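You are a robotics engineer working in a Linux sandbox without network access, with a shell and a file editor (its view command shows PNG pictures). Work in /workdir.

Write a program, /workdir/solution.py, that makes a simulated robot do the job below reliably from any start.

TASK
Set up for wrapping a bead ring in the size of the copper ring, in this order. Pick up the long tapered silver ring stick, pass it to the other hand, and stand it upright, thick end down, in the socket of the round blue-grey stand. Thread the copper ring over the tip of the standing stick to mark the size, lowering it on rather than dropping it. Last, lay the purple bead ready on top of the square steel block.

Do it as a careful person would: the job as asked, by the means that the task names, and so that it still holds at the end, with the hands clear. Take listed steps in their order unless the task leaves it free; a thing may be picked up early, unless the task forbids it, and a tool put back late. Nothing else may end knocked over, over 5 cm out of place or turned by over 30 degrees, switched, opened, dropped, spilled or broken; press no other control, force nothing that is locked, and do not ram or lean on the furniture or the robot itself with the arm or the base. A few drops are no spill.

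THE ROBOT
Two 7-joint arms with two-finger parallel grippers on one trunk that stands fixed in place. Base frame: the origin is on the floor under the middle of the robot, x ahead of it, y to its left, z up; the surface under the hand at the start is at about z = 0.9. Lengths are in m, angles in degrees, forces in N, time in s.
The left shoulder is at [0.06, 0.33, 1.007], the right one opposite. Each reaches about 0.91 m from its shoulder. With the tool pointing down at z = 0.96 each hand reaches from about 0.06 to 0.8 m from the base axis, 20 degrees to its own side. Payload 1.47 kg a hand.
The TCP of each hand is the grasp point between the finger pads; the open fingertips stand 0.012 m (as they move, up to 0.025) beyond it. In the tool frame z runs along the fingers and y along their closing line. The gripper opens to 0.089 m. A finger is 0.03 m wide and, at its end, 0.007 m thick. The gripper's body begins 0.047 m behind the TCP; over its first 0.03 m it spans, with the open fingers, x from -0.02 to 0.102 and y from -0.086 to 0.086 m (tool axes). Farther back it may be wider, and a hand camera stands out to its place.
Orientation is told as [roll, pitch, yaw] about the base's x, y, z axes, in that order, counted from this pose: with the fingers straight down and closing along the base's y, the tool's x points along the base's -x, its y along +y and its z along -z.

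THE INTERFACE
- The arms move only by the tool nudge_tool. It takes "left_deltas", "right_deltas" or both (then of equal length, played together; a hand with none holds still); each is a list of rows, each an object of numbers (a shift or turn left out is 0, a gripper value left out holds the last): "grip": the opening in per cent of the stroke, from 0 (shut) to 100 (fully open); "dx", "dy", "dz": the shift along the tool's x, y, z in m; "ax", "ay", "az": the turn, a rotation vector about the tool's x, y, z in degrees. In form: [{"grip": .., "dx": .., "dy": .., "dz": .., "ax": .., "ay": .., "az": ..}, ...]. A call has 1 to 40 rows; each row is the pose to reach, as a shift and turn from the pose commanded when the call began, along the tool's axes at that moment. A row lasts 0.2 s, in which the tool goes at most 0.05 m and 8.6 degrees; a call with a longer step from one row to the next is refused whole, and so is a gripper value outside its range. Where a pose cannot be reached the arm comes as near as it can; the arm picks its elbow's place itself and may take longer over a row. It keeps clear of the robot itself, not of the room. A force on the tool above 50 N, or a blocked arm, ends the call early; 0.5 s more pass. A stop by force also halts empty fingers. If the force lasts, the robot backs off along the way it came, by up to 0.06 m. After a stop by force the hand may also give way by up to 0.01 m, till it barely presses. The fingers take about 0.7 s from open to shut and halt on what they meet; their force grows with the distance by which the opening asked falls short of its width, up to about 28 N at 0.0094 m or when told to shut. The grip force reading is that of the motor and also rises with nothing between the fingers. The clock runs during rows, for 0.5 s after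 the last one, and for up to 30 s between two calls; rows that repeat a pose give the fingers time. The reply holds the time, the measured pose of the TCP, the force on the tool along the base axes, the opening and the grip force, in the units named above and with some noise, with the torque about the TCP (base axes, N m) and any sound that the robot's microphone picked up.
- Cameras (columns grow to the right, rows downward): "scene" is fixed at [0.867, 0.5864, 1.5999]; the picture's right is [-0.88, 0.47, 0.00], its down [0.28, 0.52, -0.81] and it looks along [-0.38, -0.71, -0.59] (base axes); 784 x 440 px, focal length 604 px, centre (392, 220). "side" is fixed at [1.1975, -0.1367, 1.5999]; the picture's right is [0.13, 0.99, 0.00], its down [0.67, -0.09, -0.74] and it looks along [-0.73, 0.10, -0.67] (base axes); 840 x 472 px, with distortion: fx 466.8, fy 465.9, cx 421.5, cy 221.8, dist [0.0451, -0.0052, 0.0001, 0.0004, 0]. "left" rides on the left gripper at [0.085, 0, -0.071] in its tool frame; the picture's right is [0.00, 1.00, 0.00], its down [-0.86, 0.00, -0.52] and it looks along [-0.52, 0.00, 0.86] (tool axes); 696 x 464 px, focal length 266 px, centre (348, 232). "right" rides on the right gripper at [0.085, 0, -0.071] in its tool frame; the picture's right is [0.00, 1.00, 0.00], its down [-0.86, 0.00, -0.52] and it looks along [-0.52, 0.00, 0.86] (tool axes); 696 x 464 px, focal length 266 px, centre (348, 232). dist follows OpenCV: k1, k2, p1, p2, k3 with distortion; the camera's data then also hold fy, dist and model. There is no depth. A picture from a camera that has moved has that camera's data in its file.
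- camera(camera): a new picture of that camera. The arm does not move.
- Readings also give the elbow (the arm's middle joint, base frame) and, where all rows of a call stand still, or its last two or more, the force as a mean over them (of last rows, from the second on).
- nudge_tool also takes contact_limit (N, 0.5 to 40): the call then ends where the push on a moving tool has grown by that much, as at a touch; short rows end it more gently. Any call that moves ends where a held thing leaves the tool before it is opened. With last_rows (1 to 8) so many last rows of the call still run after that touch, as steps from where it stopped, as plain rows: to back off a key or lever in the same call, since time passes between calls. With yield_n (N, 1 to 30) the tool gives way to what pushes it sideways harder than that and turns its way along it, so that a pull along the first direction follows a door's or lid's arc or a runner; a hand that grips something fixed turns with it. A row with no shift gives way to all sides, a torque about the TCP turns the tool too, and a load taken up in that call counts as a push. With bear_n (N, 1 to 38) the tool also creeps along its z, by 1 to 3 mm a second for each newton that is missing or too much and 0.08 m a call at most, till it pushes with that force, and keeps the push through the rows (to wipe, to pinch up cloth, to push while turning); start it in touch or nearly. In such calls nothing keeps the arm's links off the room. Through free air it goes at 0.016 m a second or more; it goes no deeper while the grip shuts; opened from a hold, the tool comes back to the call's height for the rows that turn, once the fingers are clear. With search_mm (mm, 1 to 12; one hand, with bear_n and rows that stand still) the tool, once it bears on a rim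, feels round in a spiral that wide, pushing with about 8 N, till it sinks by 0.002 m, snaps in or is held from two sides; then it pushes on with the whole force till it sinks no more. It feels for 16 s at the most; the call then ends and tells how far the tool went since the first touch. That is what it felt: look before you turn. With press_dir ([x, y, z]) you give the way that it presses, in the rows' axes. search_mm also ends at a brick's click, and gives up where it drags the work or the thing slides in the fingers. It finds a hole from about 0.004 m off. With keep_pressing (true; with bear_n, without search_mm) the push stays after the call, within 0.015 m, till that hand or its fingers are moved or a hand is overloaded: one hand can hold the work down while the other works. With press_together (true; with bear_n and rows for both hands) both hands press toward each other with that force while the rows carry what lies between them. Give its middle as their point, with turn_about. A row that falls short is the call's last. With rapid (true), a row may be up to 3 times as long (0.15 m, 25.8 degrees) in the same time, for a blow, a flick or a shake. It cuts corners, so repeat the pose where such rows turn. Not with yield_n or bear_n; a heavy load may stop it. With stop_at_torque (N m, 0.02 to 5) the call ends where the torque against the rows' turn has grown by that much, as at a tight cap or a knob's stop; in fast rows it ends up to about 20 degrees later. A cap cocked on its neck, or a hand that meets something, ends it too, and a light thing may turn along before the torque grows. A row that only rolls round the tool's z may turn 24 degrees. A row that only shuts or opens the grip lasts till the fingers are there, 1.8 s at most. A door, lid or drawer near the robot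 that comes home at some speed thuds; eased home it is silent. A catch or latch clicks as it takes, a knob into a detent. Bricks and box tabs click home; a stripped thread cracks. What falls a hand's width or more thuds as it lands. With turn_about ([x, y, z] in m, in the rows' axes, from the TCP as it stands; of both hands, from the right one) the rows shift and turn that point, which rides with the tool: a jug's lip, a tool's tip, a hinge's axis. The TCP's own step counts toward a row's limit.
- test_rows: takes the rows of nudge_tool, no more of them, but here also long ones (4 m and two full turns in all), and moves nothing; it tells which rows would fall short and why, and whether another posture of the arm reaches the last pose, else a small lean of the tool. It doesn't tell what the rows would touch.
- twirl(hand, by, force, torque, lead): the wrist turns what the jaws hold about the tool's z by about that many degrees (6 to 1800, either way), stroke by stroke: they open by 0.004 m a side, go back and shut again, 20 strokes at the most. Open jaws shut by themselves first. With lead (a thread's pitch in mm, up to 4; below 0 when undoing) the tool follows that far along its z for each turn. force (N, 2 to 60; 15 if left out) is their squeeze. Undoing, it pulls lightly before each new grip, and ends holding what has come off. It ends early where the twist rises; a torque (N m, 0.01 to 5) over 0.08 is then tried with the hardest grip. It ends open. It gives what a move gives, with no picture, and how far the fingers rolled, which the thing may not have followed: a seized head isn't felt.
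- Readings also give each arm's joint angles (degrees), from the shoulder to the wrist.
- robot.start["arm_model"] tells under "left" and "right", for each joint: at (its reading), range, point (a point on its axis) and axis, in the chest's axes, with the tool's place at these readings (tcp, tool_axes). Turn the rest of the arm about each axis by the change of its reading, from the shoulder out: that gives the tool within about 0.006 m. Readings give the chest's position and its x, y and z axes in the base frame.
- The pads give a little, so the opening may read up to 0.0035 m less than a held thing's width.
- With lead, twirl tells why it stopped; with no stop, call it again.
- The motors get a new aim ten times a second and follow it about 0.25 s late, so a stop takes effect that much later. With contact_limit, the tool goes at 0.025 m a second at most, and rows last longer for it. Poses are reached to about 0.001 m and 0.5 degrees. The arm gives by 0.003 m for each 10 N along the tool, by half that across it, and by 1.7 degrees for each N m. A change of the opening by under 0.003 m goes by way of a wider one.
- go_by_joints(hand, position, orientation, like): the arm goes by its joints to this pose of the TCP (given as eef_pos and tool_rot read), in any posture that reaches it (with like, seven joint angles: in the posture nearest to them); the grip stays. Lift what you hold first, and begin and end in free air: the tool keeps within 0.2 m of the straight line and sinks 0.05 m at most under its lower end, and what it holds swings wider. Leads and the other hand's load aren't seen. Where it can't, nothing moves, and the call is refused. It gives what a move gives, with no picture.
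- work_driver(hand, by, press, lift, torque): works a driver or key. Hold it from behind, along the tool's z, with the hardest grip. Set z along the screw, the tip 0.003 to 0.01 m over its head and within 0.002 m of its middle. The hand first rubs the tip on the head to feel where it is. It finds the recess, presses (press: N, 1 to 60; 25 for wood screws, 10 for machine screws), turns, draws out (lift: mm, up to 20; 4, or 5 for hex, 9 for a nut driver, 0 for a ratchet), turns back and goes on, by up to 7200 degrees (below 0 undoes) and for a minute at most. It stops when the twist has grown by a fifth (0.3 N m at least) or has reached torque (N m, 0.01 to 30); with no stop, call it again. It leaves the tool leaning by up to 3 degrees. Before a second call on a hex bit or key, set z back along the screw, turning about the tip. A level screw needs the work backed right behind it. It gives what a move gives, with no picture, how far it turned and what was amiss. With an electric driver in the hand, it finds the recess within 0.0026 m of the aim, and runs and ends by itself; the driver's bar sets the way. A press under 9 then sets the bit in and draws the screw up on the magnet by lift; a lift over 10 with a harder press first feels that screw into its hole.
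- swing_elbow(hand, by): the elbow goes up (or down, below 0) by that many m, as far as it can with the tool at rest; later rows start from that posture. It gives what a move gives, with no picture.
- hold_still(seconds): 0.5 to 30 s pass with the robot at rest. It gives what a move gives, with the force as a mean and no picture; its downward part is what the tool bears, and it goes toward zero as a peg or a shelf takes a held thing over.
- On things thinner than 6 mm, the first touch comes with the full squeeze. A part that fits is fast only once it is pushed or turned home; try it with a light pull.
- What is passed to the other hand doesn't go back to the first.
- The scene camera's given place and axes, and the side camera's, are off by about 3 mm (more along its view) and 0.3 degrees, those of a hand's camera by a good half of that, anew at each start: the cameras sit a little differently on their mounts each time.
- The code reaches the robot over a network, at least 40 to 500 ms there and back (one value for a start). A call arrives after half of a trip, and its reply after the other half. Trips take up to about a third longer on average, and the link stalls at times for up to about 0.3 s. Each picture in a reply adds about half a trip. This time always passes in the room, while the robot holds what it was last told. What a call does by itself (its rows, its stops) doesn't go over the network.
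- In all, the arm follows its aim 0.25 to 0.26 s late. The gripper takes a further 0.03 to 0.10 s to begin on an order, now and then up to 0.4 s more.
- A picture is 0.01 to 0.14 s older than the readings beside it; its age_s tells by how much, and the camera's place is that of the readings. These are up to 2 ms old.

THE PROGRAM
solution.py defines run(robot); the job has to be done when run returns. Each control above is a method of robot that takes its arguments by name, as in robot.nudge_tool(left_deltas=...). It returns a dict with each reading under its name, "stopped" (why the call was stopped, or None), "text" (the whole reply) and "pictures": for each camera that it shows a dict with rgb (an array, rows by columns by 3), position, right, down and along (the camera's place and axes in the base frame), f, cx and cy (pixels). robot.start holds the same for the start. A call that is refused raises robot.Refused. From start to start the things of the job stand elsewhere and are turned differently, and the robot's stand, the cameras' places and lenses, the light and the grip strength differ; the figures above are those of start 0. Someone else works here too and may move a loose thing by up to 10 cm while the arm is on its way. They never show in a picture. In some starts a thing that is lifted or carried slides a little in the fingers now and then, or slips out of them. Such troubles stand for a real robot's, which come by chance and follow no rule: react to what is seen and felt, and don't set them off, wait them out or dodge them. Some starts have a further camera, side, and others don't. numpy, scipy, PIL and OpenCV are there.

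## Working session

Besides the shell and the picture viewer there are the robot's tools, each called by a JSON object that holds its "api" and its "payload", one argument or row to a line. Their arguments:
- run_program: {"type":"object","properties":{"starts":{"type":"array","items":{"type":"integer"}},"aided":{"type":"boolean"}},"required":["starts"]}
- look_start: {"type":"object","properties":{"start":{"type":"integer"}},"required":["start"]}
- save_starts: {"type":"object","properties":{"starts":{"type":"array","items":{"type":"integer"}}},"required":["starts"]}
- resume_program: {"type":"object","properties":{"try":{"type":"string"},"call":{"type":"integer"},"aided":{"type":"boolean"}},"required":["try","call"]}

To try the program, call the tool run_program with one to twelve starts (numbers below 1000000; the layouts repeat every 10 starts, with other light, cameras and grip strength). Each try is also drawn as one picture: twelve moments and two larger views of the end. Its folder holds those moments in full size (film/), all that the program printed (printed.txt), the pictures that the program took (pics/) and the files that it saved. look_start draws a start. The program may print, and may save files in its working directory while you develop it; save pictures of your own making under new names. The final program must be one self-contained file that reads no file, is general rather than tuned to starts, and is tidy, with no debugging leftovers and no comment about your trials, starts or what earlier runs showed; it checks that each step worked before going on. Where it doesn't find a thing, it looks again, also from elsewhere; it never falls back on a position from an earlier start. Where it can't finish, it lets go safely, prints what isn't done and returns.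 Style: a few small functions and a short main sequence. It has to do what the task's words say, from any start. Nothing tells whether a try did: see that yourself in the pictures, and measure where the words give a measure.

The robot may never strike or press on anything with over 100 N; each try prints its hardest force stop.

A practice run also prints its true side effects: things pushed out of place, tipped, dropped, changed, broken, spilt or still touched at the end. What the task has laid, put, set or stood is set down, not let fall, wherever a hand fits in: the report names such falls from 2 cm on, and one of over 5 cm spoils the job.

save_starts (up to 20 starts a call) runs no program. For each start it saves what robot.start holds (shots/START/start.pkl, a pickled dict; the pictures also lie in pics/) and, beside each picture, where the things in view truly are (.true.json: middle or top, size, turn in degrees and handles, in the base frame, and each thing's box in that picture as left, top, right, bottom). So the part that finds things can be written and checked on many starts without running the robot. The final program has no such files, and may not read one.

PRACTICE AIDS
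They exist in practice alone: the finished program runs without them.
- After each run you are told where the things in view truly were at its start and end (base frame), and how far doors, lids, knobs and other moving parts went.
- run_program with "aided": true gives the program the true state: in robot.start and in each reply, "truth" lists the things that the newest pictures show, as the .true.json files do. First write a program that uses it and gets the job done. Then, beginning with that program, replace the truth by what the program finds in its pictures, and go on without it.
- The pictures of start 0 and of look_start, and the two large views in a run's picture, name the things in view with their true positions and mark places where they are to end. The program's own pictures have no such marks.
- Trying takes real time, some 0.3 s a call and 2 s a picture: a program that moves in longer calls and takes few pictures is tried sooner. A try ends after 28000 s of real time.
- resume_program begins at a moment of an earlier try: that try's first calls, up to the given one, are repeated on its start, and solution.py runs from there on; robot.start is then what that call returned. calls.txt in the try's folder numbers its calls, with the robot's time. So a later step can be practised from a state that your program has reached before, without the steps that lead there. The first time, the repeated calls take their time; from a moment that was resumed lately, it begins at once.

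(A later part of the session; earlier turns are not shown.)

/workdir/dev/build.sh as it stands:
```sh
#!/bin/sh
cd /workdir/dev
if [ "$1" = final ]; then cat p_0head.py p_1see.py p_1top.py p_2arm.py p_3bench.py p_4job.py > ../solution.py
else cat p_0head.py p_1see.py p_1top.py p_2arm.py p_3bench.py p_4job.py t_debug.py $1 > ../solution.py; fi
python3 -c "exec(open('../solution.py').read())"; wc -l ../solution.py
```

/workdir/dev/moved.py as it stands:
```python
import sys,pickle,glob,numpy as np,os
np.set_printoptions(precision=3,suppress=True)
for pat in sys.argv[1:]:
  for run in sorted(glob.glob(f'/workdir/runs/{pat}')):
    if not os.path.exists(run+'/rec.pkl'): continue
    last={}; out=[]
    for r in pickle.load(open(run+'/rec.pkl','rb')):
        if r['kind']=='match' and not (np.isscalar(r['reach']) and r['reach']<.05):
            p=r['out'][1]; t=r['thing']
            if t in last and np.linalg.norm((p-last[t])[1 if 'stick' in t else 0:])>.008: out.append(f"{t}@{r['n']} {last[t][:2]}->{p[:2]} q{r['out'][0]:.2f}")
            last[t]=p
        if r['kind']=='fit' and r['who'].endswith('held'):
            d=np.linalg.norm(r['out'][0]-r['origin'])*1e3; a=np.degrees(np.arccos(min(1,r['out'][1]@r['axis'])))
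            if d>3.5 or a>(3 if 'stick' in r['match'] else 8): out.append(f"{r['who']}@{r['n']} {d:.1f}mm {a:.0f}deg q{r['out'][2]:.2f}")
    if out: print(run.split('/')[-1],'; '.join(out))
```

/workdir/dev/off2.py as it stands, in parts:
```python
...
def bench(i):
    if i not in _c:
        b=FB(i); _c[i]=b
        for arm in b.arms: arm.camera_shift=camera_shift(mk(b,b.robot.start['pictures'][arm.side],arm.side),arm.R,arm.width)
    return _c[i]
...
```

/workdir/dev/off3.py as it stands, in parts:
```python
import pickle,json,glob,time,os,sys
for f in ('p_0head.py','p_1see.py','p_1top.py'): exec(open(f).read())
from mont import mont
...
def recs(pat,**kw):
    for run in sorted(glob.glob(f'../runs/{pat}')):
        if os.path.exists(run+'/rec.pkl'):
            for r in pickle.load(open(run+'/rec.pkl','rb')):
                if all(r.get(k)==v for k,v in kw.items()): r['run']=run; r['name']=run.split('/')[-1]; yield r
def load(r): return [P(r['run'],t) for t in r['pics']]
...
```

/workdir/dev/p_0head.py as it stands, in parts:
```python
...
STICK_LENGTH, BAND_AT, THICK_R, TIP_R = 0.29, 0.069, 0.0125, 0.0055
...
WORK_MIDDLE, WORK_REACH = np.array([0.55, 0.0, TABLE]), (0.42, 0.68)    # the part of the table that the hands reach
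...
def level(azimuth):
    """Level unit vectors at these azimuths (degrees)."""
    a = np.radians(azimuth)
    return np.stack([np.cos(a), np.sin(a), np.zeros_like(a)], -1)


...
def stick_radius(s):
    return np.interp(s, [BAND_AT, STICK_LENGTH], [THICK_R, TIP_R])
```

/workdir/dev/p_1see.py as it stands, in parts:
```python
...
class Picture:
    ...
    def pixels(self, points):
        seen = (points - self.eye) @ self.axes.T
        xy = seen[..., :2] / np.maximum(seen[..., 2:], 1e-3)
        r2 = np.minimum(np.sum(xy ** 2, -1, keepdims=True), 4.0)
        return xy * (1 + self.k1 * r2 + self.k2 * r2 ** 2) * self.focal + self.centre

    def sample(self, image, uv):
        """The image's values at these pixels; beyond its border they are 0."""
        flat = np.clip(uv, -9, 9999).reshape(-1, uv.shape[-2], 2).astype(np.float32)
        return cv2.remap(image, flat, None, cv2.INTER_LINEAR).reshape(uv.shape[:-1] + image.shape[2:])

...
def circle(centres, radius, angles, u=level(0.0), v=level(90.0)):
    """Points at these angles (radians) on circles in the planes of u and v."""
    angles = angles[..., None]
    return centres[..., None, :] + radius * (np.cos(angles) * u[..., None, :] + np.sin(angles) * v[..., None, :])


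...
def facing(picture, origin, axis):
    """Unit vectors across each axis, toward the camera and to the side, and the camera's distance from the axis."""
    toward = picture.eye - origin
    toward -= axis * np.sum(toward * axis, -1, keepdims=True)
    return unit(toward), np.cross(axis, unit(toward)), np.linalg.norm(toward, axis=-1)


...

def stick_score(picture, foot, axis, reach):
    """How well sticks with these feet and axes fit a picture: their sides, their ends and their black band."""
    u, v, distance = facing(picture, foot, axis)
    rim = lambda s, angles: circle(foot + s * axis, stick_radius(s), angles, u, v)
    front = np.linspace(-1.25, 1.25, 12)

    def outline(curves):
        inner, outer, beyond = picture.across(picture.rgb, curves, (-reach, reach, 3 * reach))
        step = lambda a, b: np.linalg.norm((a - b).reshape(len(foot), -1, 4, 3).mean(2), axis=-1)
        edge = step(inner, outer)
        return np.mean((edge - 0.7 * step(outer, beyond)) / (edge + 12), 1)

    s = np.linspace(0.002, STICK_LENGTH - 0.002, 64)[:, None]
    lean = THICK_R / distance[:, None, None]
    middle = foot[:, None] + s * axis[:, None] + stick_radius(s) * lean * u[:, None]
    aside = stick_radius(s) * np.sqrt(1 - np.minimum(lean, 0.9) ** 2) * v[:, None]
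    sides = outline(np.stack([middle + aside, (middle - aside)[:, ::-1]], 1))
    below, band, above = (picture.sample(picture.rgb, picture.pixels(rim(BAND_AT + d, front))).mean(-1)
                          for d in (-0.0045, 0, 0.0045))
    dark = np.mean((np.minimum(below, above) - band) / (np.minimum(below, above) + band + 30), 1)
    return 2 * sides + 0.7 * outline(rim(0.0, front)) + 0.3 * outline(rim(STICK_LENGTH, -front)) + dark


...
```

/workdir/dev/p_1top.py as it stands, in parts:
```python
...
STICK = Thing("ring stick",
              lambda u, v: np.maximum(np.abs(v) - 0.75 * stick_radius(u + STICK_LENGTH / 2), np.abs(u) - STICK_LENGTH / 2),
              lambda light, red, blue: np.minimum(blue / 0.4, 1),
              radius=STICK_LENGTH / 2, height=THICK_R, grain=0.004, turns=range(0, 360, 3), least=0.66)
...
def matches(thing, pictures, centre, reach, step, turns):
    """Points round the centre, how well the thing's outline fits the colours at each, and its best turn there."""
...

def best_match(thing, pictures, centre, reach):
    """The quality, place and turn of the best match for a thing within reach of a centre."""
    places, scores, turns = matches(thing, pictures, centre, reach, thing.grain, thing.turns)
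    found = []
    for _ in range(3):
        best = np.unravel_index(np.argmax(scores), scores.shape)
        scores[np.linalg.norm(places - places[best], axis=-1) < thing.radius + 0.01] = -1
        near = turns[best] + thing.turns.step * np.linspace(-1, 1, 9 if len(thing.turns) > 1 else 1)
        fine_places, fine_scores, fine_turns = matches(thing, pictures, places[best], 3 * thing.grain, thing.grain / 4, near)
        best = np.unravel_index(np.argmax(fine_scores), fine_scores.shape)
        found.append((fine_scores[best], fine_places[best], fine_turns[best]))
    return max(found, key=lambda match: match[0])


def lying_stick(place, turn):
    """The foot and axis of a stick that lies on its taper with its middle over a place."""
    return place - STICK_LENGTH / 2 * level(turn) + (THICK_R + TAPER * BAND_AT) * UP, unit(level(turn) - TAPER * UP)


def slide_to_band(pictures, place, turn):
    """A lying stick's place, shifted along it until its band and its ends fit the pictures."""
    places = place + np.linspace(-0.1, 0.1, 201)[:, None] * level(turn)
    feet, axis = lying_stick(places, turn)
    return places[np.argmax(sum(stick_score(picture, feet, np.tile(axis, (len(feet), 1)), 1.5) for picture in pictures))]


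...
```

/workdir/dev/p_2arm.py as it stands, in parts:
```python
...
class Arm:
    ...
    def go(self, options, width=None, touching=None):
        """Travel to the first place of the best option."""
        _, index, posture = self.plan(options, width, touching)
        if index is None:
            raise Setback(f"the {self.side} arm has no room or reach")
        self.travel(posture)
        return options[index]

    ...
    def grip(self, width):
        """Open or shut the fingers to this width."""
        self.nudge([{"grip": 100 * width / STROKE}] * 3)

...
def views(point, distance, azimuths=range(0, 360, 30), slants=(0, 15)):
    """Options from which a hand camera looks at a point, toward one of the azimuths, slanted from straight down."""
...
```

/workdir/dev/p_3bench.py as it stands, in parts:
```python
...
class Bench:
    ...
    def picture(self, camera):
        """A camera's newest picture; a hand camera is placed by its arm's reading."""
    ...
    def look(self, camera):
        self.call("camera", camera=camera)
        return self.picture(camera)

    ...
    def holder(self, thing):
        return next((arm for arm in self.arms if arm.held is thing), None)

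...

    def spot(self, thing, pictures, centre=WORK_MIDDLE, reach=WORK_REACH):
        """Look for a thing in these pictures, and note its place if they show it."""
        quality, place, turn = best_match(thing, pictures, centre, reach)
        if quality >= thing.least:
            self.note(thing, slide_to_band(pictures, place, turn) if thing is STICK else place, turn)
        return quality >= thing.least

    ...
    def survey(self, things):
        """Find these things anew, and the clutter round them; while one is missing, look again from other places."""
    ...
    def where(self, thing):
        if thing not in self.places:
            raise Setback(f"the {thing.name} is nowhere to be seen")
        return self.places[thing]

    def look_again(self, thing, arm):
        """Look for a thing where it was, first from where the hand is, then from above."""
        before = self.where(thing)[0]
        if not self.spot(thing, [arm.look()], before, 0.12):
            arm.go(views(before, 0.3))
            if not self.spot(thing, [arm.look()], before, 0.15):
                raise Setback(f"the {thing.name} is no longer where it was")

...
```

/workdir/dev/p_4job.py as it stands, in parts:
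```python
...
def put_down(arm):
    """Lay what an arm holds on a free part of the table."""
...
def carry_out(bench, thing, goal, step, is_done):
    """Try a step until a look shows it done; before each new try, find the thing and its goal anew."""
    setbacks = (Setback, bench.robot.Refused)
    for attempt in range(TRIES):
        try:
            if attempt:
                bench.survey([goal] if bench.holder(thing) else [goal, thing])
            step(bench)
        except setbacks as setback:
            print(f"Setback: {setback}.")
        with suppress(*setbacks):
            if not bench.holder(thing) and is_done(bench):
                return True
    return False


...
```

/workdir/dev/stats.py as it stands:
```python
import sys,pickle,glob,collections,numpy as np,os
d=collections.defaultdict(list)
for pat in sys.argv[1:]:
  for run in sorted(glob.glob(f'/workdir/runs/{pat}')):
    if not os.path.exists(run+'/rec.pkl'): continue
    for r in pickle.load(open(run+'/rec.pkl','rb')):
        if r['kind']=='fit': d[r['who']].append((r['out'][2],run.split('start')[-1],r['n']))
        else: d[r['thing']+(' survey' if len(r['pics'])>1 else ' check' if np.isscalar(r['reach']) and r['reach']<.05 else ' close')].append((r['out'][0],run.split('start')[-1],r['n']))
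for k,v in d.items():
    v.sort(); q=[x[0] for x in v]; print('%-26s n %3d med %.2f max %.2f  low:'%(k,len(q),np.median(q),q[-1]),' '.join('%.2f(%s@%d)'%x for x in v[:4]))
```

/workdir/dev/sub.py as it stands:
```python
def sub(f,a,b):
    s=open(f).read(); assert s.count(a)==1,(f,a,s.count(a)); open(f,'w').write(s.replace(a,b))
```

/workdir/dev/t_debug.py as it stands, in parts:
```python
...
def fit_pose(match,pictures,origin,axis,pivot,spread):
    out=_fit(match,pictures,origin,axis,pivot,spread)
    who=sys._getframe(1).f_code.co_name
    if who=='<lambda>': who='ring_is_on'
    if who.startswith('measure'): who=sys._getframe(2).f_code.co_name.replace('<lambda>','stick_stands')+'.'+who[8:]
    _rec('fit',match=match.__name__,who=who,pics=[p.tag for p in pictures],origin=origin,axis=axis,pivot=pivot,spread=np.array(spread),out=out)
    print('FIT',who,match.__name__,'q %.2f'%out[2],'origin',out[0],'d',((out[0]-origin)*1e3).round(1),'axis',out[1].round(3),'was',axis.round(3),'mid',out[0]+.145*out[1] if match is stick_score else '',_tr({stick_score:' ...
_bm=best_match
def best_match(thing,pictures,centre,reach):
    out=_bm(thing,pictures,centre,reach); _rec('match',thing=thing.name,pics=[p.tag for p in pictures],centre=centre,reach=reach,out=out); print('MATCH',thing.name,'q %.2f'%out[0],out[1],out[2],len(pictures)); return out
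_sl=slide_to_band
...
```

View /workdir/dev/a.png

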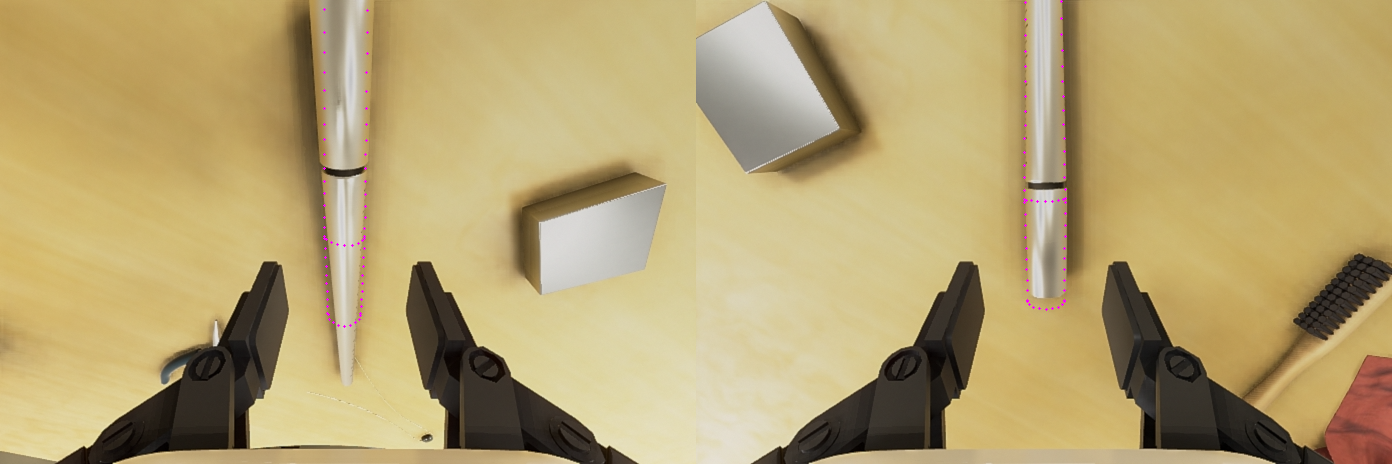

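```bash
cd /workdir/dev; ./lg '021_*50' 125 140 f | cut -c1-160 | grep -v go_by; python3 - <<'P'
from sub import sub
sub('p_1see.py','''def stick_score(picture, foot, axis, reach):
    """How well sticks with these feet and axes fit a picture: their sides, their ends and their black band."""
    u, v, distance = facing(picture, foot, axis)
    rim = lambda s, angles: circle(foot + s * axis, stick_radius(s), angles, u, v)
    front = np.linspace(-1.25, 1.25, 12)
''','''def stick_rim(picture, foot, axis, s):
    """Points on the camera's side of the circle round each stick at s."""
    return circle(foot + s * axis, stick_radius(s), np.linspace(-1.25, 1.25, 12), *facing(picture, foot, axis)[:2])


def band_score(picture, foot, axis):
    """How much darker a picture is on the black band of each stick than beside it."""
    below, band, above = (picture.sample(picture.rgb, picture.pixels(stick_rim(picture, foot, axis, BAND_AT + d))).mean(-1)
                          for d in (-0.0045, 0, 0.0045))
    return np.mean((np.minimum(below, above) - band) / (np.minimum(below, above) + band + 30), 1)


def stick_score(picture, foot, axis, reach):
    """How well sticks with these feet and axes fit a picture: their sides, their ends and their band."""
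    u, v, distance = facing(picture, foot, axis)
''')
sub('p_1see.py','''    below, band, above = (picture.sample(picture.rgb, picture.pixels(rim(BAND_AT + d, front))).mean(-1)
                          for d in (-0.0045, 0, 0.0045))
    dark = np.mean((np.minimum(below, above) - band) / (np.minimum(below, above) + band + 30), 1)
    return 2 * sides + 0.7 * outline(rim(0.0, front)) + 0.3 * outline(rim(STICK_LENGTH, -front)) + dark
''','''    thick_end, tip = (stick_rim(picture, foot, axis, s) for s in (0.0, STICK_LENGTH))
    return 2 * sides + 0.7 * outline(thick_end) + 0.3 * outline(tip[:, ::-1]) + band_score(picture, foot, axis)
''')
sub('p_1top.py','''    """A lying stick's place, shifted along it until its band and its ends fit the pictures."""
    places = place + np.linspace(-0.1, 0.1, 201)[:, None] * level(turn)
    feet, axis = lying_stick(places, turn)
    return places[np.argmax(sum(stick_score(picture, feet, np.tile(axis, (len(feet), 1)), 1.5) for picture in pictures))]
''','''    """A lying stick's place, shifted along it to where its band is, if the pictures show that."""
    places = place + np.linspace(-0.07, 0.07, 141)[:, None] * level(turn)
    scores = sum(band_score(picture, *lying_stick(places, turn)) for picture in pictures)
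    return places[np.argmax(scores)] if scores.max() > 0.18 else place
''')
sub('p_1top.py','''def best_match(thing, pictures, centre, reach):
    """The quality, place and turn of the best match for a thing within reach of a centre."""
    places, scores, turns = matches(thing, pictures, centre, reach, thing.grain, thing.turns)
''','''def best_match(thing, pictures, centre, reach, turns=None):
    """The quality, place and turn of the best match for a thing within reach of a centre."""
    places, scores, turns = matches(thing, pictures, centre, reach, thing.grain, turns or thing.turns)
''')
sub('p_3bench.py','''    def spot(self, thing, pictures, centre=WORK_MIDDLE, reach=WORK_REACH):
        """Look for a thing in these pictures, and note its place if they show it."""
        quality, place, turn = best_match(thing, pictures, centre, reach)
''','''    def spot(self, thing, pictures, centre=WORK_MIDDLE, reach=WORK_REACH, turns=None):
        """Look for a thing in these pictures, and note its place if they show it."""
        quality, place, turn = best_match(thing, pictures, centre, reach, turns)
''')
sub('p_3bench.py','''        before = self.where(thing)[0]
        if not self.spot(thing, [arm.look()], before, 0.12):
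            arm.go(views(before, 0.3))
            if not self.spot(thing, [arm.look()], before, 0.15):
''','''        before, turn = self.where(thing)
        turns = range(int(turn) - 60, int(turn) + 60, 3) if thing is STICK else None    # a part of it may look alike end for end
        if not self.spot(thing, [arm.look()], before, 0.12, turns):
            arm.go(views(before, 0.3))
            if not self.spot(thing, [arm.look()], before, 0.15):
''')
sub('p_4job.py','''    """Try a step until a look shows it done; before each new try, find the thing and its goal anew."""''',
'''    """Try a step until a look shows it done; each new try finds things anew, and every second one takes a new grip."""''')
sub('p_4job.py','''            if attempt:
                bench.survey(''','''            if attempt % 2 == 0 and bench.holder(thing):
                put_down(bench.holder(thing))
            if attempt:
                bench.survey(''')
sub('t_debug.py',"def best_match(thing,pictures,centre,reach):\n    out=_bm(thing,pictures,centre,reach)","def best_match(thing,pictures,centre,reach,turns=None):\n    out=_bm(thing,pictures,centre,reach,turns)")
P
cat > w3.py <<'P'
exec(open('off3.py').read())
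R=[r for pat in ('017_*','019_*','020_*','021_*') for r in recs(pat,kind='match',thing='ring stick') if r['n']<32]
e=[]
for r in R:
    tx=[.737,.787,.737,.787,.787,.737,.737,.787,.737,.787][int(r['name'][-1])]
    e.append(round(1e3*(slide_to_band(load(r),*r['out'][1:])[0]-tx)))
print(e)
r=next(recs('021_*51',kind='fit',match='stick_score')); print(r['out'],fit_pose(stick_score,load(r),r['origin'],r['axis'],r['pivot'],r['spread']))
P
python3 w3.py
```

```text
 125 nudge l t324.4 [0.3503, 0.0857, 1.1012] [-0.4, -44.3, -94.9] F [0.07, 0.2, 0.0] w 0.0227 q [ 25 -32 -6 136 42 70 91]
 126 nudge l t326.6 [0.3518, 0.0864, 1.0941] [-0.4, -44.3, -94.9] F [0.3, -0.2, -0.2] w 0.0227 q [ 25 -32 -6 137 43 69 90] stopped in row 8 (left hand): TOUCH
 127 nudge l t328.1 [0.3518, 0.0864, 1.0941] [-0.4, -44.3, -94.9] F [-0.08, 0.04, 0.0] w 0.0398 q [ 25 -32 -6 137 43 69 90]
 128 nudge l t332.0 [0.3548, 0.1352, 1.1445] [-0.4, -44.3, -94.9] F [-0.39, -0.13, 0.03] w 0.0398 q [ 22 -34 -12 129 38 80 92]
 plan left <lambda> watch cost 0.0 0.9s
 plan right <lambda> watch cost 0.1 0.8s
 plan left go watch cost 0.0 1.0s
 130 camera left
FIT ring_is_on ring_score q 0.37 origin [0.3507 0.0793 1.0675] d [ 1.7 -1.1 1.3] axis [ 0.009 -0.012 1. ] was [0. 0. 1.] mid ([0.351, 0.08, 1.068], -97.0, 1)
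 plan left go park cost 0.4 1.2s
 plan right go park cost 0.4 1.2s
 plan left grasp_cost <lambda> cost inf 2.0s
 plan left grasp_cost <lambda> cost 2.8 1.3s
 plan right grasp_cost <lambda> cost inf 1.6s
 plan right grasp_cost <lambda> cost 0.5 1.5s
 135 nudge l t355.0 [0.2002, 0.62, 1.2499] [0.2, -0.1, -29.9] F [0.06, 0.03, -0.02] w 0.032 q [ -5 -27 -36 87 -17 114 106]
 plan left go hover cost inf 2.1s
SETBACK the left arm has no room or reach
Setback: the left arm has no room or reach.
 plan left <lambda> watch cost 0.4 0.8s
 plan right <lambda> watch cost 0.4 1.1s
 plan right go watch cost 0.4 1.3s
 138 camera right
MATCH purple bead q 0.00 [ 0.4528 -0.0519 0.919 ] -30.0 1
 plan left <lambda> watch cost 0.5 0.9s
 plan right <lambda> watch cost 0.1 0.8s
 plan right go watch cost 0.1 0.7s
 140 camera right
MATCH purple bead q 0.00 [ 0.4528 -0.0519 0.919 ] -30.0 1
 plan left <lambda> watch cost 0.9 1.2s
 plan right <lambda> watch cost 0.2 1.2s
 plan right go watch cost 0.2 0.9s
[-1, -1, 0, 0, 0, -1, -1, -3, -1, 0, -1, -2, 0, -3, 0, -1, 0, -2, -2, 0, -2, 0, 0, -1, -1, 0, -1, -2, -1, -2, 0, 1, 0, -2, -1, -2, 0, -1, -1, 0, -1, -4, 0, -2, -1, 0, -2, -1, -1, -1, -1, -1, 0, -1, 0, -1, 0, -1, -1, 0, 1, -1, -1, -2, -1, -1, -2, -2, -1, -2, -1, 0, -1, -6, -1, -13, 0, -1, 0, -1, -1, 1, -1, -3, -1, -2, -1, -1, -10, 1, -1, 0, -2, -2, -2]
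(array([0.5794, 0.1187, 0.9818]), array([0.0012, 0.0153, 0.9999]), 1.4700965594729178) (array([0.5794, 0.1187, 0.9818]), array([0.0012, 0.0152, 0.9999]), 1.4686636777714608)
```

```bash
cd /workdir/dev; ./build.sh
```

```text
1130 ../solution.py
```

{"api": "run_program", "payload": {
  "starts": [200,311,422,533,644,755,866,977,1088,1199,2202,3306]
}}

```text
start 200: the program ran to its end; ended at 335 s after 125 calls; force stops 0; side effects: none; picture: runs/022_start200/film.png
truly, at the start (base frame, m): ring stick middle [0.737, -0.086, 0.91], turned 90.0 degrees; ring stick stand socket top [0.35, 0.08, 0.912], turned -90.0 degrees; copper ring middle [0.362, 0.162, 0.903], turned -112.0 degrees; amethyst bead middle [0.206, -0.213, 0.903], turned -151.0 degrees; steel bench block top [0.586, -0.002, 0.919], turned 5.0 degrees; jade bead middle [0.42, -0.17, 0.903], turned -90.0 degrees; ring stick stand middle [0.35, 0.08, 0.93], turned -90.0 degrees; steel bench block middle [0.586, -0.002, 0.909], turned 13.0 degrees
truly, at the end (base frame, m): ring stick middle [0.352, 0.08, 1.057], turned -97.0 degrees; ring stick stand socket top [0.352, 0.08, 0.912], turned -90.0 degrees; copper ring middle [0.352, 0.08, 1.068], turned -97.0 degrees; amethyst bead middle [0.593, -0.004, 0.922], turned -121.0 degrees; steel bench block top [0.586, -0.002, 0.919], turned 5.0 degrees
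truly, parts that move: green ring box lid turns from 0 (shut) to 95 (open) degrees: -0 at the start, -0 to -0 on the way, -0 at the end; wire nippers handle turns from 20 (shut) to 0 (open) degrees: 20 at the start, 20 to 20 on the way, 20 at the end; chain-nose pliers handle turns from 34 (shut) to 0 (open) degrees: 34 at the start, 34 to 34 on the way, 34 at the end
ok

start 311: the program ran to its end; ended at 292 s after 119 calls; force stops 0; side effects: none; picture: runs/022_start311/film.png
truly, at the start (base frame, m): ring stick middle [0.787, -0.236, 0.91], turned 90.0 degrees; ring stick stand socket top [0.4, -0.07, 0.912], turned -90.0 degrees; copper ring middle [0.454, 0.058, 0.903], turned 124.0 degrees; amethyst bead middle [0.417, -0.375, 0.903], turned -11.0 degrees; steel bench block top [0.711, -0.11, 0.919], turned -77.0 degrees; ring stick stand middle [0.4, -0.07, 0.93], turned -90.0 degrees; jade bead middle [0.47, -0.32, 0.903], turned -90.0 degrees
truly, at the end (base frame, m): ring stick middle [0.4, -0.068, 1.057], turned -37.0 degrees; ring stick stand socket top [0.4, -0.068, 0.912], turned -90.0 degrees; copper ring middle [0.4, -0.068, 1.066], turned 15.0 degrees; amethyst bead middle [0.712, -0.105, 0.922], turned -24.0 degrees; steel bench block top [0.711, -0.11, 0.919], turned -77.0 degrees
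truly, parts that move: green ring box lid turns from 0 (shut) to 95 (open) degrees: -0 at the start, -0 to -0 on the way, -0 at the end; wire nippers handle turns from 20 (shut) to 0 (open) degrees: 20 at the start, 20 to 20 on the way, 20 at the end; chain-nose pliers handle turns from 34 (shut) to 0 (open) degrees: 34 at the start, 34 to 34 on the way, 34 at the end
ok

start 422: the program ran to its end; ended at 310 s after 132 calls; force stops 0; side effects: none; picture: runs/022_start422/film.png
truly, at the start (base frame, m): ring stick middle [0.737, -0.086, 0.91], turned 90.0 degrees; ring stick stand socket top [0.35, 0.08, 0.912], turned -90.0 degrees; copper ring middle [0.289, 0.252, 0.903], turned 166.0 degrees; amethyst bead middle [0.272, -0.245, 0.903], turned 155.0 degrees; steel bench block top [0.534, -0.078, 0.919], turned -40.0 degrees; jade bead middle [0.42, -0.17, 0.903], turned -90.0 degrees; ring stick stand middle [0.35, 0.08, 0.93], turned -90.0 degrees; steel bench block middle [0.534, -0.078, 0.909], turned -32.0 degrees
truly, at the end (base frame, m): ring stick middle [0.352, 0.079, 1.057], turned -79.0 degrees; ring stick stand socket top [0.352, 0.08, 0.912], turned -90.0 degrees; copper ring middle [0.352, 0.079, 1.07], turned -105.0 degrees; amethyst bead middle [0.533, -0.078, 0.922], turned 170.0 degrees; steel bench block top [0.534, -0.078, 0.919], turned -40.0 degrees
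truly, parts that move: green ring box lid turns from 0 (shut) to 95 (open) degrees: -0 at the start, -0 to -0 on the way, -0 at the end; wire nippers handle turns from 20 (shut) to 0 (open) degrees: 20 at the start, 20 to 20 on the way, 20 at the end; chain-nose pliers handle turns from 34 (shut) to 0 (open) degrees: 34 at the start, 34 to 34 on the way, 34 at the end
ok

start 533: the program ran to its end; ended at 327 s after 122 calls; force stops 0; side effects: none; picture: runs/022_start533/film.png
truly, at the start (base frame, m): ring stick middle [0.787, 0.264, 0.91], turned 90.0 degrees; ring stick stand socket top [0.4, 0.43, 0.912], turned -90.0 degrees; copper ring middle [0.477, 0.375, 0.903], turned 62.0 degrees; amethyst bead middle [0.439, 0.223, 0.903], turned 49.0 degrees; steel bench block top [0.612, 0.072, 0.919], turned -132.0 degrees; ring stick stand middle [0.4, 0.43, 0.93], turned -90.0 degrees; jade bead middle [0.47, 0.18, 0.903], turned -90.0 degrees; steel bench block middle [0.612, 0.072, 0.909], turned -124.0 degrees
truly, at the end (base frame, m): ring stick middle [0.4, 0.428, 1.057], turned -142.0 degrees; ring stick stand socket top [0.4, 0.428, 0.912], turned -89.0 degrees; copper ring middle [0.4, 0.428, 1.067], turned -162.0 degrees; amethyst bead middle [0.614, 0.073, 0.922], turned 63.0 degrees; steel bench block top [0.612, 0.072, 0.919], turned -132.0 degrees; ring stick stand middle [0.4, 0.428, 0.93], turned -89.0 degrees
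truly, parts that move: chain-nose pliers handle turns from 34 (shut) to 0 (open) degrees: 34 at the start, 34 to 34 on the way, 34 at the end; wire nippers handle turns from 20 (shut) to 0 (open) degrees: 20 at the start, 20 to 20 on the way, 20 at the end
ok

start 644: the program ran to its end; ended at 291 s after 120 calls; force stops 0; side effects: none; picture: runs/022_start644/film.png
truly, at the start (base frame, m): ring stick middle [0.787, -0.136, 0.91], turned 90.0 degrees; ring stick stand socket top [0.4, 0.03, 0.912], turned -90.0 degrees; copper ring middle [0.29, 0.192, 0.903], turned 49.0 degrees; amethyst bead middle [0.486, 0.036, 0.903], turned -116.0 degrees; steel bench block top [0.52, -0.04, 0.919], turned 98.0 degrees; jade bead middle [0.47, -0.22, 0.903], turned -90.0 degrees; ring stick stand middle [0.4, 0.03, 0.93], turned -90.0 degrees; steel bench block middle [0.52, -0.04, 0.909], turned 106.0 degrees
truly, at the end (base frame, m): ring stick middle [0.4, 0.032, 1.057], turned -51.0 degrees; ring stick stand socket top [0.4, 0.032, 0.912], turned -89.0 degrees; copper ring middle [0.4, 0.032, 1.067], turned -132.0 degrees; amethyst bead middle [0.52, -0.04, 0.922], turned -115.0 degrees; steel bench block top [0.52, -0.04, 0.919], turned 98.0 degrees
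truly, parts that move: green ring box lid turns from 0 (shut) to 95 (open) degrees: -0 at the start, -0 to -0 on the way, -0 at the end; wire nippers handle turns from 20 (shut) to 0 (open) degrees: 20 at the start, 20 to 20 on the way, 20 at the end; chain-nose pliers handle turns from 34 (shut) to 0 (open) degrees: 34 at the start, 34 to 34 on the way, 34 at the end
ok

start 755: the program ran to its end; ended at 367 s after 130 calls; force stops 0; side effects: none; picture: runs/022_start755/film.png
truly, at the start (base frame, m): ring stick middle [0.737, -0.086, 0.91], turned 90.0 degrees; ring stick stand socket top [0.35, 0.08, 0.912], turned -90.0 degrees; copper ring middle [0.305, 0.24, 0.903], turned -123.0 degrees; amethyst bead middle [0.202, -0.151, 0.903], turned -113.0 degrees; steel bench block top [0.619, 0.124, 0.919], turned 119.0 degrees; ring stick stand middle [0.35, 0.08, 0.93], turned -90.0 degrees; jade bead middle [0.42, -0.17, 0.903], turned -90.0 degrees; steel bench block middle [0.619, 0.124, 0.909], turned 127.0 degrees
truly, at the end (base frame, m): ring stick middle [0.351, 0.08, 1.057], turned -83.0 degrees; ring stick stand socket top [0.351, 0.08, 0.912], turned -90.0 degrees; copper ring middle [0.351, 0.08, 1.066], turned -30.0 degrees; amethyst bead middle [0.627, 0.131, 0.922], turned -53.0 degrees; steel bench block top [0.619, 0.124, 0.919], turned 119.0 degrees
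truly, parts that move: green ring box lid turns from 0 (shut) to 95 (open) degrees: -0 at the start, -0 to -0 on the way, -0 at the end; wire nippers handle turns from 20 (shut) to 0 (open) degrees: 20 at the start, 20 to 20 on the way, 20 at the end; chain-nose pliers handle turns from 34 (shut) to 0 (open) degrees: 34 at the start, 34 to 34 on the way, 34 at the end
ok

start 866: the program ran to its end; ended at 309 s after 119 calls; force stops 0; side effects: none; picture: runs/022_start866/film.png
truly, at the start (base frame, m): ring stick middle [0.737, -0.086, 0.91], turned 90.0 degrees; ring stick stand socket top [0.35, 0.08, 0.912], turned -90.0 degrees; copper ring middle [0.4, 0.234, 0.903], turned -14.0 degrees; amethyst bead middle [0.263, 0.05, 0.903], turned 36.0 degrees; steel bench block top [0.496, -0.239, 0.919], turned -51.0 degrees; ring stick stand middle [0.35, 0.08, 0.93], turned -90.0 degrees; jade bead middle [0.42, -0.17, 0.903], turned -90.0 degrees; steel bench block middle [0.496, -0.239, 0.909], turned -43.0 degrees
truly, at the end (base frame, m): ring stick middle [0.348, 0.081, 1.057], turned 7.0 degrees; ring stick stand socket top [0.348, 0.082, 0.912], turned -90.0 degrees; copper ring middle [0.348, 0.082, 1.067], turned 92.0 degrees; amethyst bead middle [0.497, -0.234, 0.922], turned -25.0 degrees; steel bench block top [0.496, -0.239, 0.919], turned -51.0 degrees
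truly, parts that move: green ring box lid turns from 0 (shut) to 95 (open) degrees: -0 at the start, -0 to -0 on the way, -0 at the end; wire nippers handle turns from 20 (shut) to 0 (open) degrees: 20 at the start, 20 to 20 on the way, 20 at the end; chain-nose pliers handle turns from 34 (shut) to 0 (open) degrees: 34 at the start, 34 to 34 on the way, 34 at the end
ok

start 977: the program ran to its end; ended at 274 s after 116 calls; force stops 0; side effects: none; picture: runs/022_start977/film.png
truly, at the start (base frame, m): ring stick middle [0.787, -0.236, 0.91], turned 90.0 degrees; ring stick stand socket top [0.4, -0.07, 0.912], turned -90.0 degrees; copper ring middle [0.259, -0.099, 0.903], turned 152.0 degrees; amethyst bead middle [0.369, -0.165, 0.903], turned 146.0 degrees; steel bench block top [0.581, -0.174, 0.919], turned -163.0 degrees; ring stick stand middle [0.4, -0.07, 0.93], turned -90.0 degrees; jade bead middle [0.47, -0.32, 0.903], turned -90.0 degrees; steel bench block middle [0.581, -0.174, 0.909], turned -155.0 degrees
truly, at the end (base frame, m): ring stick middle [0.4, -0.07, 1.057], turned -37.0 degrees; ring stick stand socket top [0.4, -0.07, 0.912], turned -90.0 degrees; copper ring middle [0.4, -0.07, 1.066], turned 106.0 degrees; amethyst bead middle [0.575, -0.179, 0.922], turned 130.0 degrees; steel bench block top [0.581, -0.174, 0.919], turned -163.0 degrees
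truly, parts that move: green ring box lid turns from 0 (shut) to 95 (open) degrees: -0 at the start, -0 to -0 on the way, -0 at the end; wire nippers handle turns from 20 (shut) to 0 (open) degrees: 20 at the start, 20 to 20 on the way, 20 at the end; chain-nose pliers handle turns from 34 (shut) to 0 (open) degrees: 34 at the start, 34 to 34 on the way, 34 at the end
ok

start 1088: the program ran to its end; ended at 343 s after 125 calls; force stops 0; side effects: none; picture: runs/022_start1088/film.png
truly, at the start (base frame, m): ring stick middle [0.737, -0.086, 0.91], turned 90.0 degrees; ring stick stand socket top [0.35, 0.08, 0.912], turned -90.0 degrees; copper ring middle [0.378, 0.192, 0.903], turned 155.0 degrees; amethyst bead middle [0.212, -0.161, 0.903], turned 116.0 degrees; steel bench block top [0.493, -0.223, 0.919], turned -33.0 degrees; ring stick stand middle [0.35, 0.08, 0.93], turned -90.0 degrees; jade bead middle [0.42, -0.17, 0.903], turned -90.0 degrees; steel bench block middle [0.493, -0.223, 0.909], turned -25.0 degrees
truly, at the end (base frame, m): ring stick middle [0.352, 0.081, 1.057], turned -82.0 degrees; ring stick stand socket top [0.352, 0.081, 0.912], turned -90.0 degrees; copper ring middle [0.352, 0.081, 1.069], turned -112.0 degrees; amethyst bead middle [0.495, -0.218, 0.922], turned 129.0 degrees; steel bench block top [0.493, -0.223, 0.919], turned -33.0 degrees
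truly, parts that move: green ring box lid turns from 0 (shut) to 95 (open) degrees: -0 at the start, -0 to -0 on the way, -0 at the end; wire nippers handle turns from 20 (shut) to 0 (open) degrees: 20 at the start, 20 to 20 on the way, 20 at the end; chain-nose pliers handle turns from 34 (shut) to 0 (open) degrees: 34 at the start, 34 to 34 on the way, 34 at the end
ok

start 1199: the program ran to its end; ended at 324 s after 123 calls; force stops 0; side effects: none; picture: runs/022_start1199/film.png
truly, at the start (base frame, m): ring stick middle [0.787, -0.236, 0.91], turned 90.0 degrees; ring stick stand socket top [0.4, -0.07, 0.912], turned -90.0 degrees; copper ring middle [0.41, 0.218, 0.903], turned -128.0 degrees; amethyst bead middle [0.442, -0.434, 0.903], turned -145.0 degrees; steel bench block top [0.504, -0.067, 0.919], turned -2.0 degrees; ring stick stand middle [0.4, -0.07, 0.93], turned -90.0 degrees; steel bench block middle [0.504, -0.067, 0.909], turned 6.0 degrees; jade bead middle [0.47, -0.32, 0.903], turned -90.0 degrees
truly, at the end (base frame, m): ring stick middle [0.402, -0.071, 1.057], turned -83.0 degrees; ring stick stand socket top [0.402, -0.071, 0.912], turned -89.0 degrees; copper ring middle [0.402, -0.071, 1.067], turned -43.0 degrees; amethyst bead middle [0.509, -0.058, 0.922], turned -27.0 degrees; steel bench block top [0.504, -0.067, 0.919], turned -2.0 degrees
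truly, parts that move: green ring box lid turns from 0 (shut) to 95 (open) degrees: -0 at the start, -0 to -0 on the way, -0 at the end; wire nippers handle turns from 20 (shut) to 0 (open) degrees: 20 at the start, 20 to 20 on the way, 20 at the end; chain-nose pliers handle turns from 34 (shut) to 0 (open) degrees: 34 at the start, 34 to 34 on the way, 34 at the end
ok

start 2202: the program ran to its end; ended at 313 s after 125 calls; force stops 0; side effects: none; picture: runs/022_start2202/film.png
truly, at the start (base frame, m): ring stick middle [0.737, -0.086, 0.91], turned 90.0 degrees; ring stick stand socket top [0.35, 0.08, 0.912], turned -90.0 degrees; copper ring middle [0.289, 0.252, 0.903], turned 166.0 degrees; amethyst bead middle [0.272, -0.245, 0.903], turned 155.0 degrees; steel bench block top [0.534, -0.078, 0.919], turned -40.0 degrees; jade bead middle [0.42, -0.17, 0.903], turned -90.0 degrees; ring stick stand middle [0.35, 0.08, 0.93], turned -90.0 degrees; steel bench block middle [0.534, -0.078, 0.909], turned -32.0 degrees
truly, at the end (base frame, m): ring stick middle [0.351, 0.079, 1.057], turned -83.0 degrees; ring stick stand socket top [0.351, 0.079, 0.912], turned -90.0 degrees; copper ring middle [0.351, 0.079, 1.066], turned -105.0 degrees; amethyst bead middle [0.532, -0.078, 0.922], turned 140.0 degrees; steel bench block top [0.534, -0.078, 0.919], turned -40.0 degrees
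truly, parts that move: green ring box lid turns from 0 (shut) to 95 (open) degrees: -0 at the start, -0 to -0 on the way, -0 at the end; wire nippers handle turns from 20 (shut) to 0 (open) degrees: 20 at the start, 20 to 20 on the way, 20 at the end; chain-nose pliers handle turns from 34 (shut) to 0 (open) degrees: 34 at the start, 34 to 34 on the way, 34 at the end; measuring drawer slides from 0 (shut) to 340 (open) mm: 0 at the start, 0 to 0 on the way, 0 at the end
ok

start 3306: the program ran to its end; ended at 331 s after 128 calls; force stops 0; side effects: none; picture: runs/022_start3306/film.png
truly, at the start (base frame, m): ring stick middle [0.737, -0.086, 0.91], turned 90.0 degrees; ring stick stand socket top [0.35, 0.08, 0.912], turned -90.0 degrees; copper ring middle [0.4, 0.234, 0.903], turned -14.0 degrees; amethyst bead middle [0.263, 0.05, 0.903], turned 36.0 degrees; steel bench block top [0.496, -0.239, 0.919], turned -51.0 degrees; ring stick stand middle [0.35, 0.08, 0.93], turned -90.0 degrees; jade bead middle [0.42, -0.17, 0.903], turned -90.0 degrees; steel bench block middle [0.496, -0.239, 0.909], turned -43.0 degrees
truly, at the end (base frame, m): ring stick middle [0.351, 0.08, 1.057], turned -84.0 degrees; ring stick stand socket top [0.35, 0.08, 0.912], turned -90.0 degrees; copper ring middle [0.351, 0.08, 1.067], turned 92.0 degrees; amethyst bead middle [0.497, -0.239, 0.922], turned -22.0 degrees; steel bench block top [0.496, -0.239, 0.919], turned -51.0 degrees
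truly, parts that move: green ring box lid turns from 0 (shut) to 95 (open) degrees: -0 at the start, -0 to -0 on the way, -0 at the end; wire nippers handle turns from 20 (shut) to 0 (open) degrees: 20 at the start, 20 to 20 on the way, 20 at the end; chain-nose pliers handle turns from 34 (shut) to 0 (open) degrees: 34 at the start, 34 to 34 on the way, 34 at the end
ok
```

```bash
cd /workdir; python3 dev/stats.py '022_*' | cut -c1-130; python3 dev/moved.py '022_*' | cut -c1-250; dev/lg '022_*755' 105 130 | cut -c1-170
```

```text
ring stick survey          n  12 med 0.79 max 0.83  low: 0.74(422@17) 0.77(2202@16) 0.77(755@16) 0.78(3306@16)
stand survey               n  12 med 0.90 max 0.92  low: 0.86(533@17) 0.87(977@17) 0.89(644@16) 0.90(1088@16)
copper ring survey         n  12 med 0.71 max 0.82  low: 0.64(755@16) 0.65(2202@16) 0.66(200@16) 0.68(422@17)
purple bead survey         n  12 med 0.80 max 0.86  low: 0.71(1088@16) 0.72(200@16) 0.74(977@17) 0.75(2202@16)
steel block survey         n  12 med 0.90 max 0.92  low: 0.85(311@17) 0.86(866@16) 0.87(977@17) 0.89(200@16)
ring stick close           n  12 med 0.85 max 0.87  low: 0.78(977@26) 0.79(533@25) 0.79(644@25) 0.80(311@26)
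pass_stick.held            n  12 med 1.32 max 1.50  low: 1.16(200@38) 1.18(311@38) 1.19(866@36) 1.29(1088@38)
line_up_stick.upright      n  13 med 0.39 max 0.48  low: 0.34(755@55) 0.35(1199@56) 0.35(2202@53) 0.36(200@55)
line_up_stick.held         n  15 med 0.96 max 1.27  low: 0.78(200@55) 0.78(200@55) 0.87(200@55) 0.90(3306@57)
stick_stands.upright       n  12 med 1.67 max 1.93  low: 0.98(200@66) 1.15(2202@64) 1.17(1088@65) 1.36(422@69)
copper ring close          n  12 med 0.75 max 0.77  low: 0.72(644@71) 0.73(533@74) 0.73(3306@78) 0.73(977@71)
thread_ring.upright        n  12 med 0.98 max 1.20  low: 0.82(1088@89) 0.91(200@87) 0.93(2202@88) 0.95(755@89)
thread_ring.held           n  12 med 0.54 max 0.64  low: 0.42(1199@87) 0.47(200@87) 0.48(1088@89) 0.49(2202@88)
ring_is_on                 n  12 med 0.44 max 0.54  low: 0.35(533@97) 0.37(1199@96) 0.38(200@96) 0.41(1088@98)
purple bead close          n  12 med 0.87 max 0.91  low: 0.84(1199@103) 0.86(866@101) 0.86(311@101) 0.86(3306@109)
steel block close          n  12 med 0.92 max 0.93  low: 0.87(644@111) 0.90(977@108) 0.91(1199@113) 0.91(422@117)
purple bead check          n  12 med 0.87 max 0.88  low: 0.85(644@118) 0.86(3306@125) 0.86(311@117) 0.86(977@115)
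022_start1088 pass_stick.held@38 10.6mm 4deg q1.29
022_start1199 pass_stick.held@39 11.7mm 4deg q1.32; line_up_stick.held@56 4.0mm 1deg q1.27
022_start533 line_up_stick.held@53 5.6mm 1deg q1.06
022_start977 pass_stick.held@38 3.8mm 0deg q1.32
MATCH purple bead q 0.89 [ 0.2015 -0.1515 0.9 ] 67.5 1
 109 nudge l t327.9 [0.2015, -0.1511, 0.9344] [0.0, -1.0, -112.4] F [0.15, 0.01, 0.1] w 0.0315
 110 nudge l t330.6 [0.2014, -0.1518, 0.9254] [0.0, -1.0, -112.4] F [0.3, -0.2, 0.8] w 0.0315 stopped in row 9 (left hand): TOUCH
 111 nudge l t332.7 [0.2014, -0.1519, 0.9257] [0.0, -1.0, -112.4] F [-0.34, 0.0, 0.63] w 0.0113
 112 nudge l t334.8 [0.2012, -0.1512, 0.9858] [0.0, -1.0, -112.4] F [-0.03, 0.13, 0.01] w 0.0113
MATCH steel block q 0.93 [0.619 0.1253 0.9 ] 37.5 1
 117 nudge l t348.6 [0.6181, 0.1254, 0.9519] [0.0, -1.1, -52.5] F [0.3, -0.18, -0.24] w 0.0113
 118 nudge l t351.4 [0.6197, 0.1244, 0.944] [0.0, -1.1, -52.5] F [0.9, -0.5, 0.6] w 0.0113 stopped in row 9 (left hand): TOUCH
 119 nudge l t353.2 [0.6197, 0.1244, 0.9439] [0.0, -1.1, -52.5] F [-0.13, -0.25, 0.25] w 0.0323
 120 nudge l t357.3 [0.6197, 0.1248, 1.0151] [0.0, -1.1, -52.5] F [0.35, -0.05, 0.11] w 0.0323
MATCH purple bead q 0.87 [0.627 0.1308 0.919 ] 120.0 1
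```

View /workdir/runs/022_start755/film.png

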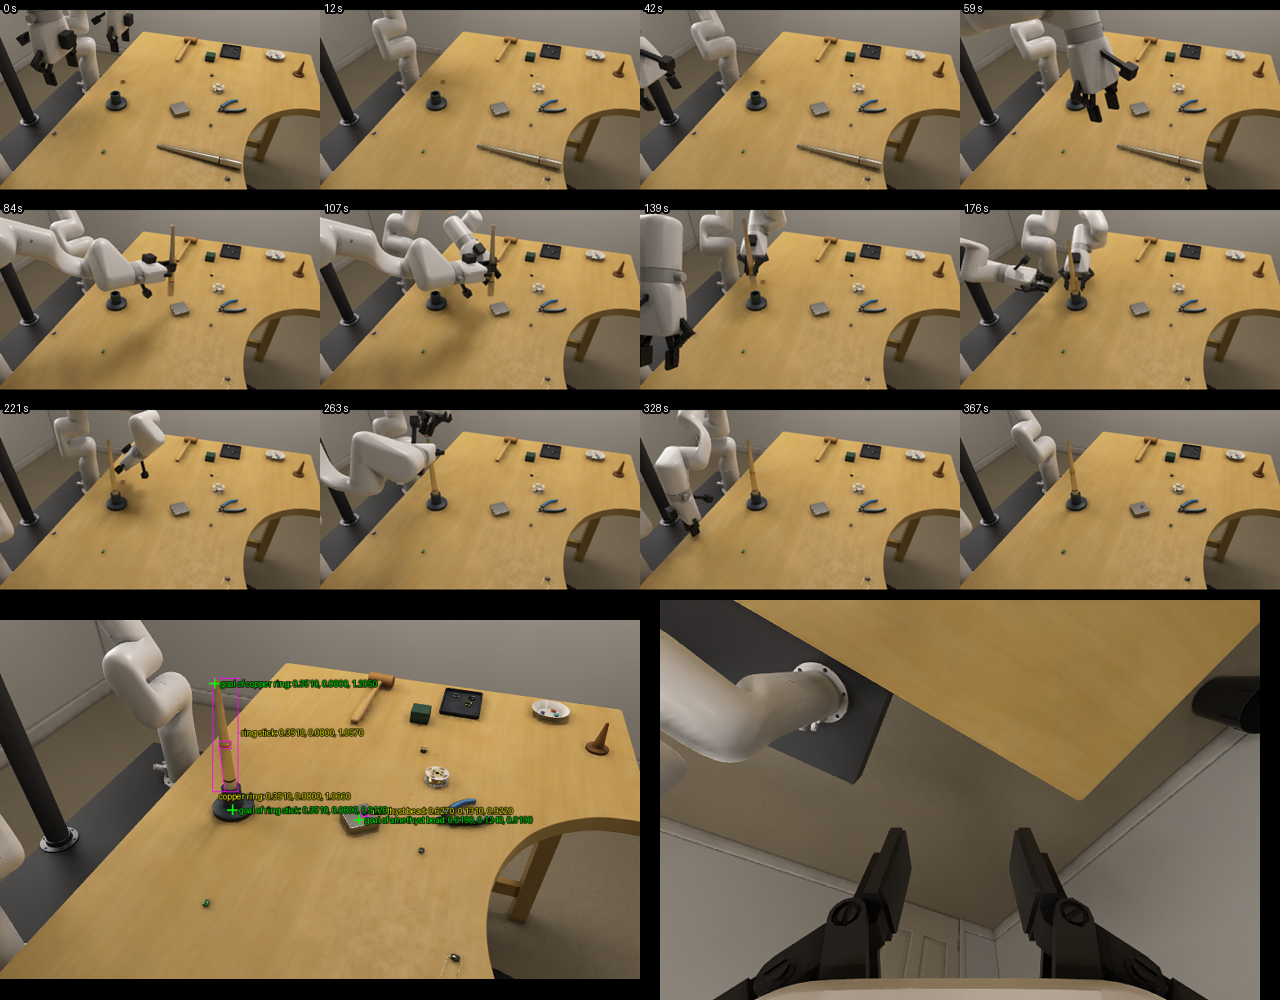

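```bash
cd /workdir/dev; cat t_bench.py | head -60; cat truthlay.py; nproc
```

```text
import pickle, time
np.set_printoptions(precision=4,suppress=True,linewidth=170)
class Bench:
    def __init__(self, robot, start=None):
        self.robot, self.readings = robot, dict(robot.start)
        if 'arm_model' not in robot.start: robot.start.update(arm_model=ARM_MODEL)
        self.arms=[Arm(self,'left'),Arm(self,'right')]; self.P={}; self.n=0; self.truth={}
        self.note(robot.start)
    def note(self,r):
        for t in r.get('truth',[]):
            if 'centre' in t: self.truth[t['name']]=t
    def posts(self): return self.P
    def call(self,name,**kw):
        r=getattr(self.robot,name)(**kw); self.readings.update(r); self.note(r)
        for side in ('left','right'):
            if side+'_deltas' in kw or kw.get('hand')==side:
                print(f"  {name[:5]} {side[0]} t{r['time']}",r[side+'_eef_pos'],r[side+'_tool_rot'],'F',r.get(side+'_mean force',r[side+'_force']),'T',r[side+'_wrist_torque'],'w',r[side+'_gripper_width'],r[side+'_finger_force'],'q',np.round(r[side+'_joint angles']).astype(int),(r['stopped'] or '')[:90], [l[:100] for l in r['text'].split('\n') if not l.startswith(('stopped','left_','right_','chest','time','left joints','right joints'))] or '')
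        return r
    def snap(self,cam,tag=''):
        r=self.call('camera',camera=cam); pic=r['pictures'][cam]; self.n+=1
        pickle.dump(dict(pic=pic,r={k:v for k,v in self.readings.items() if k!='pictures' and not isinstance(v,dict)}),open(f's{self.n:02d}_{cam}_{tag}.pkl','wb')); return pic
    def tell(self,name):
        t=self.truth[name]; print('TRUE',name,t['centre'],t['yaw'],t['tilt'],t['foot_top_z'])
def park(arm):
    arm.go([(tool_axes(a,0),[[0.2,arm.outward*0.62,1.25]],0) for a in range(0,360,30)])
def views(point,dist,azimuths,tilts):
    out=[]
    for az,tilt,over in product(azimuths,tilts,(0,1)):
        R=tool_axes(az,tilt-20) if not over else tool_axes(az+180,-tilt-20)
        d=level(az)*np.sin(np.radians(tilt))-UP*np.cos(np.radians(tilt))
        out.append((R,[point-dist*d-R@CAMERA_AT],0))
    return out
def corner_at(R,p):
    return p-R@np.array([FINGER_HALF_WIDTH*np.sign(np.round(-R[2,0],3)),0,FINGERTIP])
import numpy as np
LAY={0:((.737,-.086),(.35,.08),(.362,.162),(.206,-.213),(.586,-.002)),1:((.787,-.236),(.4,-.07),(.454,.058),(.417,-.375),(.711,-.11)),2:((.737,-.086),(.35,.08),(.289,.252),(.272,-.245),(.534,-.078)),3:((.787,.264),(.4,.43),(.477,.375),(.439,.223),(.612,.072)),4:((.787,-.136),(.4,.03),(.29,.192),(.486,.036),(.52,-.04)),5:((.737,-.086),(.35,.08),(.305,.24),(.202,-.151),(.619,.124)),6:((.737,-.086),(.35,.08),(.4,.234),(.263,.05),(.496,-.239)),7:((.787,-.236),(.4,-.07),(.259,-.099),(.369,-.165),(.581,-.174)),8:((.737,-.086),(.35,.08),(.378,.192),(.212,-.161),(.493,-.223)),9:((.787,-.236),(.4,-.07),(.41,.218),(.442,-.434),(.504,-.067))}
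2
```

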